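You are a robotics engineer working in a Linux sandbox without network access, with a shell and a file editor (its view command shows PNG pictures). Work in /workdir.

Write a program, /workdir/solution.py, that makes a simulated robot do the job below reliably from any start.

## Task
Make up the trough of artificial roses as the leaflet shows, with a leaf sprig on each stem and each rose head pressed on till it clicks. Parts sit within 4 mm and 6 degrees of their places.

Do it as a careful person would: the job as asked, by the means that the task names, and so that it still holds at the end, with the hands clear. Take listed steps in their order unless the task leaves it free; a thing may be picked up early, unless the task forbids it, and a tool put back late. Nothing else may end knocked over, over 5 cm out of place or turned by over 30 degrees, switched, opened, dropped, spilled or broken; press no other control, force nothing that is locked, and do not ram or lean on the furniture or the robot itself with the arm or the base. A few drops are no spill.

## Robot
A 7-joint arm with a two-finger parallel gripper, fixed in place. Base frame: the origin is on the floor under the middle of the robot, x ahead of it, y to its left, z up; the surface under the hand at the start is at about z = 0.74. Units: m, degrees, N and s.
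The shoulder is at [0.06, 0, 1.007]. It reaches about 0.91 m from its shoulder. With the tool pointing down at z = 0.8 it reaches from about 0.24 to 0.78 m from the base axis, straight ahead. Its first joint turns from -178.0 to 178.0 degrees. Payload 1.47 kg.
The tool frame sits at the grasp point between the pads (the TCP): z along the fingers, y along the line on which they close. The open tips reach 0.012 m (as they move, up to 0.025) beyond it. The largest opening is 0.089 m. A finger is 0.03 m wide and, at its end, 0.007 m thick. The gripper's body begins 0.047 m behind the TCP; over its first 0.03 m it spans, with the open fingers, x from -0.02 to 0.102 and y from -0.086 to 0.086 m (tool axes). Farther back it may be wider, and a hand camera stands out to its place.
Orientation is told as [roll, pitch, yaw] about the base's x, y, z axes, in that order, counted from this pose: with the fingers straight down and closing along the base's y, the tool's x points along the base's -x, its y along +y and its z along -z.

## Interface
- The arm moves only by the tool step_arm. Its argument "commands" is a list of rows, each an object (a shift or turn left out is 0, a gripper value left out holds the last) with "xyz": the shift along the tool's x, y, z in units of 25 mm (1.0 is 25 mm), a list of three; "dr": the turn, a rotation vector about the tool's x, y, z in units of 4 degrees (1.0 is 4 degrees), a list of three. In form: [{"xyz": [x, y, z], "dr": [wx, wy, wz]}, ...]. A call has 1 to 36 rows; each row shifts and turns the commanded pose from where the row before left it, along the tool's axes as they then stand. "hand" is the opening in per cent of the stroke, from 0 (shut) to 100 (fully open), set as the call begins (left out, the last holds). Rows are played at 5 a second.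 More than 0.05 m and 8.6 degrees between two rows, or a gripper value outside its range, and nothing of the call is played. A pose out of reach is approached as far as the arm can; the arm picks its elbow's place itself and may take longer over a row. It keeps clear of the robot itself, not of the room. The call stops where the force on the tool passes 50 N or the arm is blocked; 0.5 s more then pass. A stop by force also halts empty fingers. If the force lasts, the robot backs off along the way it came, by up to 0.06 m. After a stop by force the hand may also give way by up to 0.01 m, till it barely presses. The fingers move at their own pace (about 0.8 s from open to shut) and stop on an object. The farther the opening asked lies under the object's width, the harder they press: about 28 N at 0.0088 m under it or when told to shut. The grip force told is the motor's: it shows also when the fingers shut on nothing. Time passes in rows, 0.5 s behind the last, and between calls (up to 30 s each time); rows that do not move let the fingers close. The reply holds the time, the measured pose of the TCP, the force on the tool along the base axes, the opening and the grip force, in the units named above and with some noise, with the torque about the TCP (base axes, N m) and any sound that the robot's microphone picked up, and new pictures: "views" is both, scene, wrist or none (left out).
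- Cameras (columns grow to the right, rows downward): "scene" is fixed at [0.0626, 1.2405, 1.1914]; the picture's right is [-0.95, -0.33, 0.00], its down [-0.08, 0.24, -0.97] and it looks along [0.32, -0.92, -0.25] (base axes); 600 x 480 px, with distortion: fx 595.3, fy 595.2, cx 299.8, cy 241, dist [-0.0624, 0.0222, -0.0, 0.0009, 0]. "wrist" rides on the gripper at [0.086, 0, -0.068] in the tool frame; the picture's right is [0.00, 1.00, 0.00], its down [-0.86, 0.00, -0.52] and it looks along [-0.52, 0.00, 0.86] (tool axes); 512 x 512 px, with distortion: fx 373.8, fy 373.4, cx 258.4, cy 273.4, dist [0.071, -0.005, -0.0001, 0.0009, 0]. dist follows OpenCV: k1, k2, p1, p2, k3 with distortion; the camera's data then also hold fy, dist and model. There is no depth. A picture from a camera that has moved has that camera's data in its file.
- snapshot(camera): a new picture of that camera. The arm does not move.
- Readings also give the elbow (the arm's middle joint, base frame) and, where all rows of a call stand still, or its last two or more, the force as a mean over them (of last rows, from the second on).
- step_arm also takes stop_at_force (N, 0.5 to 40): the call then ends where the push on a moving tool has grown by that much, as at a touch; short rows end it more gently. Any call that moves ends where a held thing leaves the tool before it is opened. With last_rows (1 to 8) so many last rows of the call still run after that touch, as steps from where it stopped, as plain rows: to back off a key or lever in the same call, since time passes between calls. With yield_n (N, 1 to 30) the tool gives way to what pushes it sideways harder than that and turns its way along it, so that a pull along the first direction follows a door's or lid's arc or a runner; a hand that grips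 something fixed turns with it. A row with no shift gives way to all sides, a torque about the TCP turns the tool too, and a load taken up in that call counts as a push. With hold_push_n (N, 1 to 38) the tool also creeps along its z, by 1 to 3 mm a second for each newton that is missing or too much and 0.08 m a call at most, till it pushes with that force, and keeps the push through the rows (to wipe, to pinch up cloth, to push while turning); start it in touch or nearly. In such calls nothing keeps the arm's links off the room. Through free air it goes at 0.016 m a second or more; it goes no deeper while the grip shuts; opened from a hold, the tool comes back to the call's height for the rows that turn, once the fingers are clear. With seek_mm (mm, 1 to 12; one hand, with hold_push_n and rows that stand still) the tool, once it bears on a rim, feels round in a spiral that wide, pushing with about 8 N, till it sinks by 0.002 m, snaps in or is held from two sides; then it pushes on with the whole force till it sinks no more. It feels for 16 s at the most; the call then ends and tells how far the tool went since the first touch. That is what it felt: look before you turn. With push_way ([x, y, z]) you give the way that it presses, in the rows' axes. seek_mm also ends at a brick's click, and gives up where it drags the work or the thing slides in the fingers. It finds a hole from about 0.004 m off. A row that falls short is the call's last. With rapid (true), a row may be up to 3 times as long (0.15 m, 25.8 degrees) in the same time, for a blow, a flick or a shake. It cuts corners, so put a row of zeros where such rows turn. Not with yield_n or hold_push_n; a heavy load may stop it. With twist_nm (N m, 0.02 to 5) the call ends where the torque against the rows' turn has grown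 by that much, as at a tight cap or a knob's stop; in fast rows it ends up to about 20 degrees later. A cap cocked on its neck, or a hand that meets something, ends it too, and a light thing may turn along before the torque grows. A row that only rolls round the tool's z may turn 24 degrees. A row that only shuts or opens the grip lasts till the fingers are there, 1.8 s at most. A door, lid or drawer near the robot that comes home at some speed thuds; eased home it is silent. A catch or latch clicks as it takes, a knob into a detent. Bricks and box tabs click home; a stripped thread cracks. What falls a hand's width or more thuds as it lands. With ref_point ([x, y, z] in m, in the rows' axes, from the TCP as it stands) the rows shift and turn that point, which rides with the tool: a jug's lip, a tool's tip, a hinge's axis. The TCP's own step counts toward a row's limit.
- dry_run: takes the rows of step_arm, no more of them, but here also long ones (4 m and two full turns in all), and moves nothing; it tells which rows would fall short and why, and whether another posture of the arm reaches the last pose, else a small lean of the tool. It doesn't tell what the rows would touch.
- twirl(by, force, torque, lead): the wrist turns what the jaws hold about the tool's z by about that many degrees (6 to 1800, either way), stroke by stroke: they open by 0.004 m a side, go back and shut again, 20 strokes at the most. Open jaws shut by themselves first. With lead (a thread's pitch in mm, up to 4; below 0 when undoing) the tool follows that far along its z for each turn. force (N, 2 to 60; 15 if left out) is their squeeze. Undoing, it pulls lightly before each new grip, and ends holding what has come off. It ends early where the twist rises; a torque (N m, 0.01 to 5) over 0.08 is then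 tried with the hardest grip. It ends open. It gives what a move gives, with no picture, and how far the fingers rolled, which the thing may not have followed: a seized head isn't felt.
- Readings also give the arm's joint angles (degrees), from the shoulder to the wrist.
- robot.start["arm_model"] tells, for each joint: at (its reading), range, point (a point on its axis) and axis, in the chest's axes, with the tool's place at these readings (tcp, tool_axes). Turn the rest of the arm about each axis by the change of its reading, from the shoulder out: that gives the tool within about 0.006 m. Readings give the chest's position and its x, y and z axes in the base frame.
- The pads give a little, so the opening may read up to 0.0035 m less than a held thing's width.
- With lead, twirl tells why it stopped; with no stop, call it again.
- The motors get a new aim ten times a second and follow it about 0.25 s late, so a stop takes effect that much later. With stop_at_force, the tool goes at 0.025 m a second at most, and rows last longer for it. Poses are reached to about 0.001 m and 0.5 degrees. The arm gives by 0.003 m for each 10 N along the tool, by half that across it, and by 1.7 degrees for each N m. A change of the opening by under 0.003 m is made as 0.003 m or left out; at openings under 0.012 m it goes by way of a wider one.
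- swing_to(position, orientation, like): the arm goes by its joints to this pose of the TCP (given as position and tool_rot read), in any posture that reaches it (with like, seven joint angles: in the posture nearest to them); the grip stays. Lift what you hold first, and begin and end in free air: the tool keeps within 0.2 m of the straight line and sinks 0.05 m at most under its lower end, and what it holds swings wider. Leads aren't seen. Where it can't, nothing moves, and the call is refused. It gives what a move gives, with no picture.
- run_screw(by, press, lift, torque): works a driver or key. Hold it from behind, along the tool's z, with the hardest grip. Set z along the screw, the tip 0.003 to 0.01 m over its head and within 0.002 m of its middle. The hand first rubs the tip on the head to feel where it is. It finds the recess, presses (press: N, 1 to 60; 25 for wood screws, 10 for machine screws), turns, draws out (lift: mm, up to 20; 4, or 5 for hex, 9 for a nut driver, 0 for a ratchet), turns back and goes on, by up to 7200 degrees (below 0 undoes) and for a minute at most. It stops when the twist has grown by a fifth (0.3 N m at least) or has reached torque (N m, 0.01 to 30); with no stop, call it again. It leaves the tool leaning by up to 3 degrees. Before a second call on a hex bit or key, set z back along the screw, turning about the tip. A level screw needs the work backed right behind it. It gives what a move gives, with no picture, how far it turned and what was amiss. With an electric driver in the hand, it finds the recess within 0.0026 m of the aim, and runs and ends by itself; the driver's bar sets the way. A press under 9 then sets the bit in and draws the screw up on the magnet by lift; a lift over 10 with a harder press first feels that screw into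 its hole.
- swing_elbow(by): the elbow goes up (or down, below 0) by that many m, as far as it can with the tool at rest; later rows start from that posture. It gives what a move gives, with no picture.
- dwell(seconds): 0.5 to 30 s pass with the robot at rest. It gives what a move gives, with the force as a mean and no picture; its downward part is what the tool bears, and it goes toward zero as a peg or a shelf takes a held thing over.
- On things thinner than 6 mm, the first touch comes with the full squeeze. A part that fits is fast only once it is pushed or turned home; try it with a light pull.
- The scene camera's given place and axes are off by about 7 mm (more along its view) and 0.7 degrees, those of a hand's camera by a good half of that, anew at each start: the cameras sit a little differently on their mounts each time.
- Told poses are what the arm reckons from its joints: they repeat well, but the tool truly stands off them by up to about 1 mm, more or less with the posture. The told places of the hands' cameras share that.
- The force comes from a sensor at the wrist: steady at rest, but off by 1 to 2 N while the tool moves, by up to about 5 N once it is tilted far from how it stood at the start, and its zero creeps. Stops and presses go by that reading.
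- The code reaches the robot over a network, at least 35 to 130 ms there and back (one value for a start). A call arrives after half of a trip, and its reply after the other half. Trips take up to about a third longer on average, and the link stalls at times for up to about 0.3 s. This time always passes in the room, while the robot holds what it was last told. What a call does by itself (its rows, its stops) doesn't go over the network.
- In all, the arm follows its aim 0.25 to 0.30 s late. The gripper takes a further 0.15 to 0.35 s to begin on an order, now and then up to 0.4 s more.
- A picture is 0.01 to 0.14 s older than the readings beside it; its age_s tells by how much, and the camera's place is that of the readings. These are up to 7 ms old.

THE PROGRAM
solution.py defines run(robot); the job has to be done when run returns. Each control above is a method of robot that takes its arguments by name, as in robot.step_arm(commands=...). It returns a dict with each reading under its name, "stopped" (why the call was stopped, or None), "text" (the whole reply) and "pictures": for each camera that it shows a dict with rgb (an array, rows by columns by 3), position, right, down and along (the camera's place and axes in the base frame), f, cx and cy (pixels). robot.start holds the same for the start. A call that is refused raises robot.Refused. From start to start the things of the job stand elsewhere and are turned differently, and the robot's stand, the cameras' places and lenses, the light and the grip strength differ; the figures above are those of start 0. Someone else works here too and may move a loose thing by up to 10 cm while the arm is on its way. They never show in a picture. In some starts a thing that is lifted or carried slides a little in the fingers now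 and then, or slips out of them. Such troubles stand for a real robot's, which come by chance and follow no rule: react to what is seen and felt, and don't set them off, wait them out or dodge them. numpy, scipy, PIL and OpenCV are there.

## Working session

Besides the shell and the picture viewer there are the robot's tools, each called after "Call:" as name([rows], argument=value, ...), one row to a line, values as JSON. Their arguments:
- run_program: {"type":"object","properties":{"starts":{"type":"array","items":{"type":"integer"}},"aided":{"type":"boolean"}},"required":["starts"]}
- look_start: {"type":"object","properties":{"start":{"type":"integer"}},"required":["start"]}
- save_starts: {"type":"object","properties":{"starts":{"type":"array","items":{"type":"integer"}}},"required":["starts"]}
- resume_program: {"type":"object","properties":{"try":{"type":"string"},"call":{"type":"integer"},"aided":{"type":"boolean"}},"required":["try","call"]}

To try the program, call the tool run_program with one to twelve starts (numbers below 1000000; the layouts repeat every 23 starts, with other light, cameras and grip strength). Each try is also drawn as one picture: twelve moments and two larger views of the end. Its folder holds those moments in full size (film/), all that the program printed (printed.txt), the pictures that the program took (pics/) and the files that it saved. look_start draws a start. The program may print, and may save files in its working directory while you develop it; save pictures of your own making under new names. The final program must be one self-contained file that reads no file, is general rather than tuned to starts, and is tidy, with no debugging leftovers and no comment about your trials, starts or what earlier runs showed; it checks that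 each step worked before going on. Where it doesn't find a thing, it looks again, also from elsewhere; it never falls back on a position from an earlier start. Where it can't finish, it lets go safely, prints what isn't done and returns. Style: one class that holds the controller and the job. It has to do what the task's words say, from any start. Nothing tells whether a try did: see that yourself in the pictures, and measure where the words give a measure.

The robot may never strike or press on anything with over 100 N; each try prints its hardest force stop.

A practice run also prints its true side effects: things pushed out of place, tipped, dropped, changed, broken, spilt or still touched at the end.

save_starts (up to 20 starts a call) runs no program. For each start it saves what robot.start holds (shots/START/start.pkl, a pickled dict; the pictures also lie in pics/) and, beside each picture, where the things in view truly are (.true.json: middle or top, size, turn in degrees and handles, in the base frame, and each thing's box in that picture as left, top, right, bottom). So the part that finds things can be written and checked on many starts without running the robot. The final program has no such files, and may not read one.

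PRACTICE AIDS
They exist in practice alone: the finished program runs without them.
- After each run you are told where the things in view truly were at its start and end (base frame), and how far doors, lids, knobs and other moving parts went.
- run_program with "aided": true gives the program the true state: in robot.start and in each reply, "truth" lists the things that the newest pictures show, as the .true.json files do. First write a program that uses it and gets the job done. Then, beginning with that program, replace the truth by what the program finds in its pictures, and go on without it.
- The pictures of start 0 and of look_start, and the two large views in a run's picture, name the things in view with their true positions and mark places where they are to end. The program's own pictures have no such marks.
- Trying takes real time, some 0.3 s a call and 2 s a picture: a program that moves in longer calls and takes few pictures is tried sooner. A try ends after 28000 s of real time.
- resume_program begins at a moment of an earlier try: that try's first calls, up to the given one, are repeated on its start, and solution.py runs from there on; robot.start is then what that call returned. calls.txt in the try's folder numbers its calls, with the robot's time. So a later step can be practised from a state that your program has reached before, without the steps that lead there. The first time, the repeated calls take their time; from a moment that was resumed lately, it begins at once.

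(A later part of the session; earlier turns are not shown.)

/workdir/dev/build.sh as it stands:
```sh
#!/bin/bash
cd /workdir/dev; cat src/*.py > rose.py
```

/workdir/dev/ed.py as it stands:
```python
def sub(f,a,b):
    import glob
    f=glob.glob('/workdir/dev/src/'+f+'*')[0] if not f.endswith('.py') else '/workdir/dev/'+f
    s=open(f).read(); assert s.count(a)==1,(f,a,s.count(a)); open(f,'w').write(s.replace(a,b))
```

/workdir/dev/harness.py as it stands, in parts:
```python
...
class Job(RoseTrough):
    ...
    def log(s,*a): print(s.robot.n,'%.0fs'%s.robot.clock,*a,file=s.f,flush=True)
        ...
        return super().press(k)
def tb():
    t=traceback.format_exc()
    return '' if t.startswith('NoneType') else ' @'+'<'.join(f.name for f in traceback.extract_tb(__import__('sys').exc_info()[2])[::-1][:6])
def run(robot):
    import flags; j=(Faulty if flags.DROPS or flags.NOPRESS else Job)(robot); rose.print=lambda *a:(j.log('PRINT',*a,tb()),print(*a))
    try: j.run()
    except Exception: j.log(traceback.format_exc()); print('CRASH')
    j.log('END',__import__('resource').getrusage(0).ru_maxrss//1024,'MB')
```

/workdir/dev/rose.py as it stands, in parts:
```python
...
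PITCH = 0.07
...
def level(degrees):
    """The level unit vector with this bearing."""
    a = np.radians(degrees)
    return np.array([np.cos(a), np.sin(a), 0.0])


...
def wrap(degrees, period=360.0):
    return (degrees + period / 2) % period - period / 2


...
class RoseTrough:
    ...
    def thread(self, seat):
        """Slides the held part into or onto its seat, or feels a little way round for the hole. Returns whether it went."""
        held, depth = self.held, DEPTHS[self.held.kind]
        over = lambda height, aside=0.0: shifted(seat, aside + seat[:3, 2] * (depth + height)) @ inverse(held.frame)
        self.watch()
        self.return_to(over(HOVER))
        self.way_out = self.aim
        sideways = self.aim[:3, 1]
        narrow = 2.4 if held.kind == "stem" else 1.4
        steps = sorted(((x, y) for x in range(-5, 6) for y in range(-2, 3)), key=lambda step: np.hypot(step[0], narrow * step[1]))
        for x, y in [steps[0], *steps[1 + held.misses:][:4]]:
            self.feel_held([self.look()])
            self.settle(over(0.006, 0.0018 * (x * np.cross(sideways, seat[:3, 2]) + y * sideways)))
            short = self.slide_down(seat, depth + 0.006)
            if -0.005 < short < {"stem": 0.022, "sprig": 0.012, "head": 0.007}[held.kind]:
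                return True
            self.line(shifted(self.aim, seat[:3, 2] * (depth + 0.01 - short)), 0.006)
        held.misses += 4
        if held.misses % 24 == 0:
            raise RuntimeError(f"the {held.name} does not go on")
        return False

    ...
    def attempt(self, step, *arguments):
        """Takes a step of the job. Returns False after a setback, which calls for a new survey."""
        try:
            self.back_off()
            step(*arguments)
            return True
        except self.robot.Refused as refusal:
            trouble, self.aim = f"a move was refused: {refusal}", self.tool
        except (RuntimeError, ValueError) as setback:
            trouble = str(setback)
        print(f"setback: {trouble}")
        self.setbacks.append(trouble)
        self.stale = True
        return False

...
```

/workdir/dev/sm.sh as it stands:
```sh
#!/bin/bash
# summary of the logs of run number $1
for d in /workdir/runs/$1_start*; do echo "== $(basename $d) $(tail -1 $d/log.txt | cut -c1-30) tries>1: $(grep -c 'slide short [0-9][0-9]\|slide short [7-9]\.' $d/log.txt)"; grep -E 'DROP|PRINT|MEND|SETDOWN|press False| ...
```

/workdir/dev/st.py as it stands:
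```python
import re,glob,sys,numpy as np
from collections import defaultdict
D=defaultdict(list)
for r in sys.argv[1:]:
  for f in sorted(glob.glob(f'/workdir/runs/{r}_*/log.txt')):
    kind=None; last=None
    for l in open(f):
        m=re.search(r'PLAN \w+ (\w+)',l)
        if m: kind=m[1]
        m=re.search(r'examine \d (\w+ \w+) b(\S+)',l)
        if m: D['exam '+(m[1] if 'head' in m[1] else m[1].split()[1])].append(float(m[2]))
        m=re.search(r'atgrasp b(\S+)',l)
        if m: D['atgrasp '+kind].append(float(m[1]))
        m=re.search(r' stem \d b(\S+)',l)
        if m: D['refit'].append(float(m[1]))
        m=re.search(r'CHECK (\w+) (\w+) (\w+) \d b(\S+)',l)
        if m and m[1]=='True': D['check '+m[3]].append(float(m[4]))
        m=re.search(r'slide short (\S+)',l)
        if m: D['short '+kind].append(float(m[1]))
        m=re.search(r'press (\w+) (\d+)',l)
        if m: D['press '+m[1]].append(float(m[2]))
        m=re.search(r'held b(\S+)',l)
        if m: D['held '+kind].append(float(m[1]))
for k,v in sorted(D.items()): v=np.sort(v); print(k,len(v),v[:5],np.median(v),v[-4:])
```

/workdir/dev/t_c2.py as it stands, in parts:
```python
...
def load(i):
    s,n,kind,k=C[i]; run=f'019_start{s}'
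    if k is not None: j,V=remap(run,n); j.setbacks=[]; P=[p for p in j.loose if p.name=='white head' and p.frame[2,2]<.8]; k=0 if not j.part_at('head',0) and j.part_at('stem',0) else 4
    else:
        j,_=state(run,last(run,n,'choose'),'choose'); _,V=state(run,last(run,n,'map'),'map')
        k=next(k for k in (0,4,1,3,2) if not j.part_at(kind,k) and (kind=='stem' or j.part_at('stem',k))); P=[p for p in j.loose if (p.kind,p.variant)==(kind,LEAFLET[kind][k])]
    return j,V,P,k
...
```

```bash
cd /workdir/dev; python3 - <<'E'
from ed import sub
sub('80','"sprig": 0.012, "head": 0.007}','"sprig": 0.012, "head": 0.0085}')
sub('80','except (RuntimeError, ValueError) as setback:','except (RuntimeError, ValueError, LookupError, cv2.error) as setback:')
sub('harness.py',"    j.log('END'","    j.log('FINAL',final(j.robot.truth))\n    j.log('END'")
sub('harness.py',"def tb():",'''def final(T):
    tr=[t for t in T if 'trough' in t['name']]
    if not tr: return ''
    c,yaw=np.array(tr[0]['centre']),tr[0]['yaw']; S=[c+PITCH*k*level(yaw) for k in range(-2,3)]; W={}
    for t in T:
        for kind,z in (('stem',.841),('sprig',.861),('head',.919)):
            if t['name'].endswith(kind):
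                k=np.argmin([np.linalg.norm((s-t['centre'])[:2]) for s in S]); dz=t['centre'][2]-z-(2-abs(k-2))*(.0125 if kind=='stem' else .025)
                e=[1000*np.linalg.norm((S[k]-t['centre'])[:2]),abs(1000*dz),t['tilt'],abs(wrap(t['yaw']-yaw-90,180))*(kind=='sprig')]; W[kind]=np.maximum(W.get(kind,0),e)
    return ' '.join(f'{k}{np.round(v,1).tolist()}' for k,v in W.items())
def tb():''')
E
./build.sh; python3 -c "
import harness,pickle,glob
d=pickle.load(open(sorted(glob.glob('/workdir/runs/024_start43/s*_choose.pkl'))[-1],'rb')); print(harness.final(d['truth']))"; sed -i "s/|CHECK False|/|FINAL|/" sm.sh
```

```text
stem[1.3, 0.5, 0.0, 0.0] sprig[1.6, 0.0, 0.0, 1.0] head[177.7, 182.0, 0.0, 0.0]
```

Call:
run_program(starts=[64,65,67,68,69,70,71,72], aided=true)

```text
start 64: the program ran to its end; ended at 1351 s after 1093 calls; force stops 0; side effects: none; picture: runs/025_start64/film.png
truly, at the start (base frame, m): white flower trough middle [0.354, 0.466, 0.777], turned -47.0 degrees; short stem middle [0.16, 0.567, 0.814], turned -44.0 degrees; leaf sprig middle [0.533, 0.178, 0.75], turned -3.0 degrees; medium stem middle [0.203, 0.61, 0.826], turned -44.0 degrees; leaf sprig middle [0.32, 0.25, 0.75], turned -13.0 degrees; long stem middle [0.287, 0.696, 0.839], turned -44.0 degrees; leaf sprig middle [0.651, 0.34, 0.75], turned -136.0 degrees; medium stem middle [0.244, 0.653, 0.826], turned -44.0 degrees; leaf sprig middle [0.547, 0.35, 0.764], turned 78.0 degrees; short stem middle [0.117, 0.523, 0.813], turned -44.0 degrees; leaf sprig middle [0.604, 0.461, 0.75], turned 155.0 degrees; white rose head middle [0.339, 0.631, 0.762], turned 51.0 degrees; pink rose head middle [0.167, 0.413, 0.762], turned 132.0 degrees;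 purple rose head middle [0.223, 0.318, 0.762], turned -74.0 degrees; pink rose head middle [0.03, 0.577, 0.776], turned 56.0 degrees; white rose head middle [0.261, 0.808, 0.762], turned -108.0 degrees
truly, at the end (base frame, m): white flower trough middle [0.354, 0.466, 0.777], turned -47.0 degrees; short stem middle [0.258, 0.568, 0.841], turned -47.0 degrees; leaf sprig middle [0.258, 0.567, 0.861], turned 43.0 degrees; medium stem middle [0.306, 0.517, 0.854], turned -60.0 degrees; leaf sprig middle [0.451, 0.364, 0.861], turned 45.0 degrees; long stem middle [0.354, 0.466, 0.866], turned -61.0 degrees; leaf sprig middle [0.403, 0.415, 0.886], turned -138.0 degrees; medium stem middle [0.402, 0.415, 0.854], turned -61.0 degrees; leaf sprig middle [0.353, 0.466, 0.911], turned 44.0 degrees; short stem middle [0.451, 0.364, 0.842], turned -90.0 degrees; leaf sprig middle [0.306, 0.517, 0.886], turned -138.0 degrees; white rose head middle [0.258, 0.568, 0.919], turned 48.0 degrees; pink rose head middle [0.306, 0.517, 0.944], turned 107.0 degrees; purple rose head middle [0.354, 0.466, 0.969], turned -76.0 degrees; pink rose head middle [0.402, 0.415, 0.944], turned 9.0 degrees; white rose head middle [0.451, 0.362, 0.919], turned -94.0 degrees
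setback: the white head can't be set down
setback: the white head can't be set down
setback: the white head can't be set down
setback: the white head can't be set down
the trough is made up

start 65: the program ran to its end; ended at 841 s after 755 calls; force stops 0; side effects: none; picture: runs/025_start65/film.png
truly, at the start (base frame, m): white flower trough middle [0.542, 0.063, 0.777], turned -90.0 degrees; short stem middle [0.465, 0.283, 0.814], turned -94.0 degrees; leaf sprig middle [0.444, -0.055, 0.75], turned 129.0 degrees; medium stem middle [0.525, 0.279, 0.826], turned -94.0 degrees; leaf sprig middle [0.39, -0.255, 0.75], turned 115.0 degrees; long stem middle [0.646, 0.272, 0.839], turned -94.0 degrees; leaf sprig middle [0.452, 0.064, 0.75], turned 90.0 degrees; medium stem middle [0.585, 0.276, 0.826], turned -94.0 degrees; leaf sprig middle [0.508, -0.268, 0.75], turned -15.0 degrees; short stem middle [0.404, 0.288, 0.813], turned -94.0 degrees; leaf sprig middle [0.344, -0.124, 0.75], turned 18.0 degrees; white rose head middle [0.639, 0.168, 0.762], turned 123.0 degrees; pink rose head middle [0.329, 0.4, 0.762], turned 55.0 degrees; purple rose head middle [0.418, 0.155, 0.762], turned -125.0 degrees; pink rose head middle [0.727, 0.35, 0.762], turned -129.0 degrees; white rose head middle [0.44, 0.384, 0.776], turned 164.0 degrees
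truly, at the end (base frame, m): white flower trough middle [0.542, 0.063, 0.777], turned -90.0 degrees; short stem middle [0.541, 0.202, 0.841], turned -110.0 degrees; leaf sprig middle [0.543, -0.007, 0.886], turned -179.0 degrees; medium stem middle [0.541, 0.132, 0.854], turned -108.0 degrees; leaf sprig middle [0.54, 0.202, 0.861], turned -180.0 degrees; long stem middle [0.542, 0.062, 0.866], turned -108.0 degrees; leaf sprig middle [0.542, 0.062, 0.911], turned 0.0 degrees; medium stem middle [0.542, -0.007, 0.854], turned -123.0 degrees; leaf sprig middle [0.541, 0.132, 0.886], turned 1.0 degrees; short stem middle [0.542, -0.078, 0.841], turned -138.0 degrees; leaf sprig middle [0.542, -0.077, 0.861], turned 0.0 degrees; white rose head middle [0.542, -0.078, 0.919], turned 93.0 degrees; pink rose head middle [0.541, 0.132, 0.944], turned 0.0 degrees; purple rose head middle [0.542, 0.062, 0.969], turned -140.0 degrees; pink rose head middle [0.542, -0.007, 0.944], turned -159.0 degrees; white rose head middle [0.541, 0.202, 0.919], turned 141.0 degrees
the trough is made up

start 67: the program ran to its end; ended at 855 s after 747 calls; force stops 0; side effects: none; picture: runs/025_start67/film.png
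truly, at the start (base frame, m): white flower trough middle [0.379, 0.421, 0.777], turned -40.0 degrees; short stem middle [0.156, 0.487, 0.814], turned -45.0 degrees; leaf sprig middle [0.294, 0.239, 0.75], turned 110.0 degrees; medium stem middle [0.199, 0.529, 0.826], turned -45.0 degrees; leaf sprig middle [0.222, 0.341, 0.75], turned 63.0 degrees; long stem middle [0.284, 0.614, 0.839], turned -45.0 degrees; leaf sprig middle [0.369, 0.092, 0.751], turned -86.0 degrees; medium stem middle [0.241, 0.572, 0.826], turned -45.0 degrees; leaf sprig middle [0.503, 0.07, 0.75], turned -126.0 degrees; short stem middle [0.112, 0.444, 0.813], turned -45.0 degrees; leaf sprig middle [0.631, 0.311, 0.75], turned -73.0 degrees; white rose head middle [0.317, 0.346, 0.762], turned -135.0 degrees; pink rose head middle [0.082, 0.539, 0.776], turned -176.0 degrees; purple rose head middle [0.255, 0.696, 0.776], turned 167.0 degrees; pink rose head middle [0.174, 0.616, 0.776], turned 167.0 degrees; white rose head middle [0.181, 0.426, 0.762], turned 78.0 degrees
truly, at the end (base frame, m): white flower trough middle [0.379, 0.421, 0.777], turned -40.0 degrees; short stem middle [0.272, 0.511, 0.841], turned -55.0 degrees; leaf sprig middle [0.325, 0.466, 0.886], turned 49.0 degrees; medium stem middle [0.325, 0.466, 0.854], turned -56.0 degrees; leaf sprig middle [0.272, 0.511, 0.861], turned 51.0 degrees; long stem middle [0.379, 0.42, 0.866], turned -55.0 degrees; leaf sprig middle [0.379, 0.42, 0.911], turned -131.0 degrees; medium stem middle [0.432, 0.376, 0.854], turned -70.0 degrees; leaf sprig middle [0.485, 0.331, 0.861], turned -130.0 degrees; short stem middle [0.486, 0.331, 0.841], turned -85.0 degrees; leaf sprig middle [0.432, 0.375, 0.886], turned -130.0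 degrees; white rose head middle [0.486, 0.331, 0.919], turned 170.0 degrees; pink rose head middle [0.326, 0.466, 0.944], turned 159.0 degrees; purple rose head middle [0.378, 0.419, 0.969], turned 141.0 degrees; pink rose head middle [0.432, 0.376, 0.944], turned 127.0 degrees; white rose head middle [0.272, 0.511, 0.919], turned 68.0 degrees
the trough is made up

start 68: the program ran to its end; ended at 871 s after 765 calls; force stops 0; side effects: none; picture: runs/025_start68/film.png
truly, at the start (base frame, m): white flower trough middle [0.416, 0.437, 0.777], turned -45.0 degrees; short stem middle [0.199, 0.533, 0.814], turned -43.0 degrees; leaf sprig middle [0.587, 0.194, 0.754], turned -28.0 degrees; medium stem middle [0.24, 0.577, 0.826], turned -43.0 degrees; leaf sprig middle [0.442, 0.267, 0.75], turned 88.0 degrees; long stem middle [0.323, 0.665, 0.839], turned -43.0 degrees; leaf sprig middle [0.354, 0.312, 0.75], turned 82.0 degrees; medium stem middle [0.281, 0.621, 0.826], turned -43.0 degrees; leaf sprig middle [0.532, 0.081, 0.75], turned 55.0 degrees; short stem middle [0.156, 0.489, 0.813], turned -43.0 degrees; leaf sprig middle [0.479, 0.52, 0.75], turned -5.0 degrees; white rose head middle [0.319, 0.762, 0.762], turned 174.0 degrees; pink rose head middle [0.162, 0.405, 0.762], turned 151.0 degrees; purple rose head middle [0.17, 0.61, 0.776], turned -162.0 degrees; pink rose head middle [0.385, 0.6, 0.762], turned -76.0 degrees; white rose head middle [0.291, 0.418, 0.762], turned -72.0 degrees
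truly, at the end (base frame, m): white flower trough middle [0.416, 0.437, 0.777], turned -45.0 degrees; short stem middle [0.317, 0.536, 0.841], turned -58.0 degrees; leaf sprig middle [0.367, 0.487, 0.886], turned 46.0 degrees; medium stem middle [0.366, 0.487, 0.854], turned -58.0 degrees; leaf sprig middle [0.416, 0.437, 0.911], turned 46.0 degrees; long stem middle [0.415, 0.437, 0.866], turned -57.0 degrees; leaf sprig middle [0.514, 0.338, 0.861], turned 46.0 degrees; medium stem middle [0.465, 0.387, 0.854], turned -72.0 degrees; leaf sprig middle [0.316, 0.536, 0.861], turned 46.0 degrees; short stem middle [0.515, 0.338, 0.841], turned -87.0 degrees; leaf sprig middle [0.465, 0.387, 0.886], turned 47.0 degrees; white rose head middle [0.515, 0.338, 0.919], turned 145.0 degrees; pink rose head middle [0.367, 0.487, 0.944], turned 135.0 degrees; purple rose head middle [0.415, 0.437, 0.969], turned 167.0 degrees; pink rose head middle [0.465, 0.387, 0.944], turned -90.0 degrees; white rose head middle [0.317, 0.536, 0.919], turned -103.0 degrees
the trough is made up

start 69: the program ran to its end; ended at 991 s after 826 calls; force stops 0; side effects: none; picture: runs/025_start69/film.png
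truly, at the start (base frame, m): white flower trough middle [0.558, 0.047, 0.777], turned -88.0 degrees; short stem middle [0.479, 0.288, 0.814], turned -87.0 degrees; leaf sprig middle [0.473, -0.054, 0.75], turned -87.0 degrees; medium stem middle [0.539, 0.291, 0.826], turned -87.0 degrees; leaf sprig middle [0.383, -0.044, 0.75], turned -45.0 degrees; long stem middle [0.66, 0.298, 0.839], turned -87.0 degrees; leaf sprig middle [0.361, -0.127, 0.75], turned 16.0 degrees; medium stem middle [0.599, 0.295, 0.826], turned -87.0 degrees; leaf sprig middle [0.395, -0.253, 0.75], turned -142.0 degrees; short stem middle [0.418, 0.285, 0.813], turned -87.0 degrees; leaf sprig middle [0.662, 0.028, 0.75], turned 151.0 degrees; white rose head middle [0.379, 0.088, 0.762], turned 45.0 degrees; pink rose head middle [0.344, 0.17, 0.762], turned -109.0 degrees; purple rose head middle [0.699, 0.395, 0.762], turned -5.0 degrees; pink rose head middle [0.473, 0.166, 0.762], turned -176.0 degrees; white rose head middle [0.335, 0.394, 0.762], turned 80.0 degrees
truly, at the end (base frame, m): white flower trough middle [0.558, 0.047, 0.777], turned -88.0 degrees; short stem middle [0.562, -0.093, 0.841], turned -128.0 degrees; leaf sprig middle [0.558, 0.047, 0.911], turned 2.0 degrees; medium stem middle [0.56, -0.023, 0.854], turned -115.0 degrees; leaf sprig middle [0.562, -0.093, 0.861], turned 2.0 degrees; long stem middle [0.558, 0.047, 0.866], turned -100.0 degrees; leaf sprig middle [0.56, -0.022, 0.886], turned 0.0 degrees; medium stem middle [0.556, 0.117, 0.854], turned -101.0 degrees; leaf sprig middle [0.554, 0.186, 0.861], turned 0.0 degrees; short stem middle [0.554, 0.187, 0.841], turned -100.0 degrees; leaf sprig middle [0.556, 0.117, 0.886], turned 180.0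 degrees; white rose head middle [0.562, -0.093, 0.919], turned 17.0 degrees; pink rose head middle [0.56, -0.023, 0.944], turned -138.0 degrees; purple rose head middle [0.558, 0.047, 0.969], turned -34.0 degrees; pink rose head middle [0.556, 0.117, 0.944], turned 109.0 degrees; white rose head middle [0.554, 0.187, 0.919], turned 37.0 degrees
the trough is made up

start 70: the program ran to its end; ended at 1088 s after 907 calls; force stops 0; side effects: none; picture: runs/025_start70/film.png
truly, at the start (base frame, m): white flower trough middle [0.356, 0.382, 0.777], turned -152.0 degrees; short stem middle [0.085, 0.558, 0.814], turned -45.0 degrees; leaf sprig middle [0.402, 0.15, 0.754], turned 144.0 degrees; medium stem middle [0.128, 0.6, 0.826], turned -45.0 degrees; leaf sprig middle [0.414, 0.229, 0.764], turned -45.0 degrees; long stem middle [0.214, 0.685, 0.839], turned -45.0 degrees; leaf sprig middle [0.479, 0.24, 0.756], turned -36.0 degrees; medium stem middle [0.171, 0.643, 0.826], turned -45.0 degrees; leaf sprig middle [0.359, 0.105, 0.75], turned -47.0 degrees; short stem middle [0.041, 0.515, 0.813], turned -45.0 degrees; leaf sprig middle [0.515, 0.33, 0.764], turned 161.0 degrees; white rose head middle [-0.059, 0.514, 0.762], turned -66.0 degrees; pink rose head middle [0.161, 0.487, 0.762], turned -85.0 degrees; purple rose head middle [0.1, 0.402, 0.762], turned -136.0 degrees; pink rose head middle [0.229, 0.788, 0.762], turned -71.0 degrees; white rose head middle [0.258, 0.644, 0.762], turned -141.0 degrees
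truly, at the end (base frame, m): white flower trough middle [0.356, 0.382, 0.777], turned -152.0 degrees; short stem middle [0.232, 0.316, 0.841], turned -76.0 degrees; leaf sprig middle [0.479, 0.447, 0.861], turned -62.0 degrees; medium stem middle [0.294, 0.349, 0.854], turned -77.0 degrees; leaf sprig middle [0.355, 0.382, 0.911], turned -61.0 degrees; long stem middle [0.355, 0.382, 0.866], turned -63.0 degrees; leaf sprig middle [0.417, 0.415, 0.886], turned -60.0 degrees; medium stem middle [0.418, 0.415, 0.854], turned -77.0 degrees; leaf sprig middle [0.232, 0.316, 0.861], turned -63.0 degrees; short stem middle [0.479, 0.448, 0.841], turned -91.0 degrees; leaf sprig middle [0.293, 0.349, 0.886], turned 115.0 degrees; white rose head middle [0.232, 0.316, 0.919], turned -127.0 degrees; pink rose head middle [0.418, 0.415, 0.944], turned -117.0 degrees; purple rose head middle [0.355, 0.382, 0.969], turned -168.0 degrees; pink rose head middle [0.294, 0.349, 0.944], turned -153.0 degrees; white rose head middle [0.479, 0.448, 0.919], turned -173.0 degrees
the trough is made up

start 71: the program ran to its end; ended at 1158 s after 873 calls; force stops 0; side effects: none; picture: runs/025_start71/film.png
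truly, at the start (base frame, m): white flower trough middle [0.546, 0.351, 0.777], turned -57.0 degrees; short stem middle [0.298, 0.416, 0.814], turned -45.0 degrees; leaf sprig middle [0.43, 0.191, 0.75], turned -44.0 degrees; medium stem middle [0.34, 0.459, 0.826], turned -45.0 degrees; leaf sprig middle [0.61, 0.07, 0.764], turned -51.0 degrees; long stem middle [0.426, 0.544, 0.839], turned -45.0 degrees; leaf sprig middle [0.699, 0.077, 0.752], turned -86.0 degrees; medium stem middle [0.383, 0.501, 0.826], turned -45.0 degrees; leaf sprig middle [0.541, 0.078, 0.754], turned -55.0 degrees; short stem middle [0.253, 0.373, 0.813], turned -45.0 degrees; leaf sprig middle [0.572, -0.026, 0.75], turned -108.0 degrees; white rose head middle [0.313, 0.337, 0.762], turned -11.0 degrees; pink rose head middle [0.171, 0.411, 0.776], turned -3.0 degrees; purple rose head middle [0.212, 0.454, 0.776], turned 37.0 degrees; pink rose head middle [0.387, 0.654, 0.762], turned 156.0 degrees; white rose head middle [0.44, 0.663, 0.762], turned 41.0 degrees
truly, at the end (base frame, m): white flower trough middle [0.546, 0.351, 0.777], turned -57.0 degrees; short stem middle [0.47, 0.468, 0.841], turned -57.0 degrees; leaf sprig middle [0.47, 0.468, 0.861], turned 33.0 degrees; medium stem middle [0.508, 0.409, 0.854], turned -57.0 degrees; leaf sprig middle [0.585, 0.291, 0.886], turned -144.0 degrees; long stem middle [0.546, 0.35, 0.866], turned -73.0 degrees; leaf sprig middle [0.546, 0.35, 0.911], turned 32.0 degrees; medium stem middle [0.584, 0.292, 0.854], turned -72.0 degrees; leaf sprig middle [0.508, 0.41, 0.886], turned -148.0 degrees; short stem middle [0.622, 0.233, 0.841], turned -87.0 degrees; leaf sprig middle [0.621, 0.233, 0.861], turned -148.0 degrees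; white rose head middle [0.471, 0.468, 0.919], turned -25.0 degrees; pink rose head middle [0.508, 0.409, 0.944], turned -29.0 degrees; purple rose head middle [0.546, 0.35, 0.969], turned 4.0 degrees; pink rose head middle [0.585, 0.291, 0.944], turned -79.0 degrees; white rose head middle [0.622, 0.233, 0.919], turned 14.0 degrees
the trough is made up

start 72: the program ran to its end; ended at 900 s after 738 calls; force stops 0; side effects: none; picture: runs/025_start72/film.png
truly, at the start (base frame, m): white flower trough middle [0.5, 0.182, 0.777], turned 150.0 degrees; short stem middle [0.372, 0.35, 0.814], turned -44.0 degrees; leaf sprig middle [0.625, 0.001, 0.754], turned 27.0 degrees; medium stem middle [0.414, 0.393, 0.826], turned -44.0 degrees; leaf sprig middle [0.821, 0.008, 0.75], turned -2.0 degrees; long stem middle [0.497, 0.48, 0.839], turned -44.0 degrees; leaf sprig middle [0.751, 0.145, 0.763], turned 124.0 degrees; medium stem middle [0.455, 0.437, 0.826], turned -44.0 degrees; leaf sprig middle [0.728, 0.287, 0.75], turned 145.0 degrees; short stem middle [0.329, 0.306, 0.813], turned -44.0 degrees; leaf sprig middle [0.643, 0.22, 0.75], turned 136.0 degrees; white rose head middle [0.574, 0.283, 0.762], turned 106.0 degrees; pink rose head middle [0.202, 0.346, 0.762], turned 175.0 degrees; purple rose head middle [0.414, 0.501, 0.776], turned 62.0 degrees; pink rose head middle [0.621, 0.383, 0.762], turned -11.0 degrees; white rose head middle [0.493, 0.585, 0.762], turned -3.0 degrees
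truly, at the end (base frame, m): white flower trough middle [0.5, 0.182, 0.777], turned 150.0 degrees; short stem middle [0.379, 0.252, 0.841], turned -59.0 degrees; leaf sprig middle [0.44, 0.217, 0.886], turned 60.0 degrees; medium stem middle [0.44, 0.217, 0.854], turned -58.0 degrees; leaf sprig middle [0.502, 0.182, 0.911], turned 60.0 degrees; long stem middle [0.501, 0.182, 0.866], turned -66.0 degrees; leaf sprig middle [0.379, 0.252, 0.861], turned -120.0 degrees; medium stem middle [0.561, 0.146, 0.854], turned -59.0 degrees; leaf sprig middle [0.561, 0.146, 0.886], turned -120.0 degrees; short stem middle [0.621, 0.111, 0.841], turned -73.0 degrees; leaf sprig middle [0.621, 0.111, 0.861], turned 60.0 degrees; white rose head middle [0.379, 0.252, 0.919], turned 120.0 degrees; pink rose head middle [0.44, 0.217, 0.944], turned 129.0 degrees; purple rose head middle [0.502, 0.182, 0.969], turned 30.0 degrees; pink rose head middle [0.561, 0.146, 0.944], turned -26.0 degrees; white rose head middle [0.621, 0.111, 0.919], turned -48.0 degrees
the trough is made up
```

```bash
cd /workdir; ls runs | tail -20; cat solution.py; wc -l dev/src/*.py dev/rose.py
```

```text
023_start35
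023_start36
023_start47
023_start48
024_start39
024_start43
024_start53
024_start54
024_start55
024_start56
024_start60
024_start63
025_start64
025_start65
025_start67
025_start68
025_start69
025_start70
025_start71
025_start72
import sys
sys.path.insert(0,'/workdir/dev')
from harness import run
   196 dev/src/00_head.py
    51 dev/src/10_arm.py
    73 dev/src/20_move.py
   101 dev/src/30_cam.py
   119 dev/src/40_trough.py
   101 dev/src/50_fit.py
   107 dev/src/60_scene.py
   146 dev/src/65_find.py
    27 dev/src/68_map.py
   203 dev/src/70_plan.py
    93 dev/src/75_look.py
   490 dev/src/80_job.py
  1707 dev/rose.py
  3414 total
```

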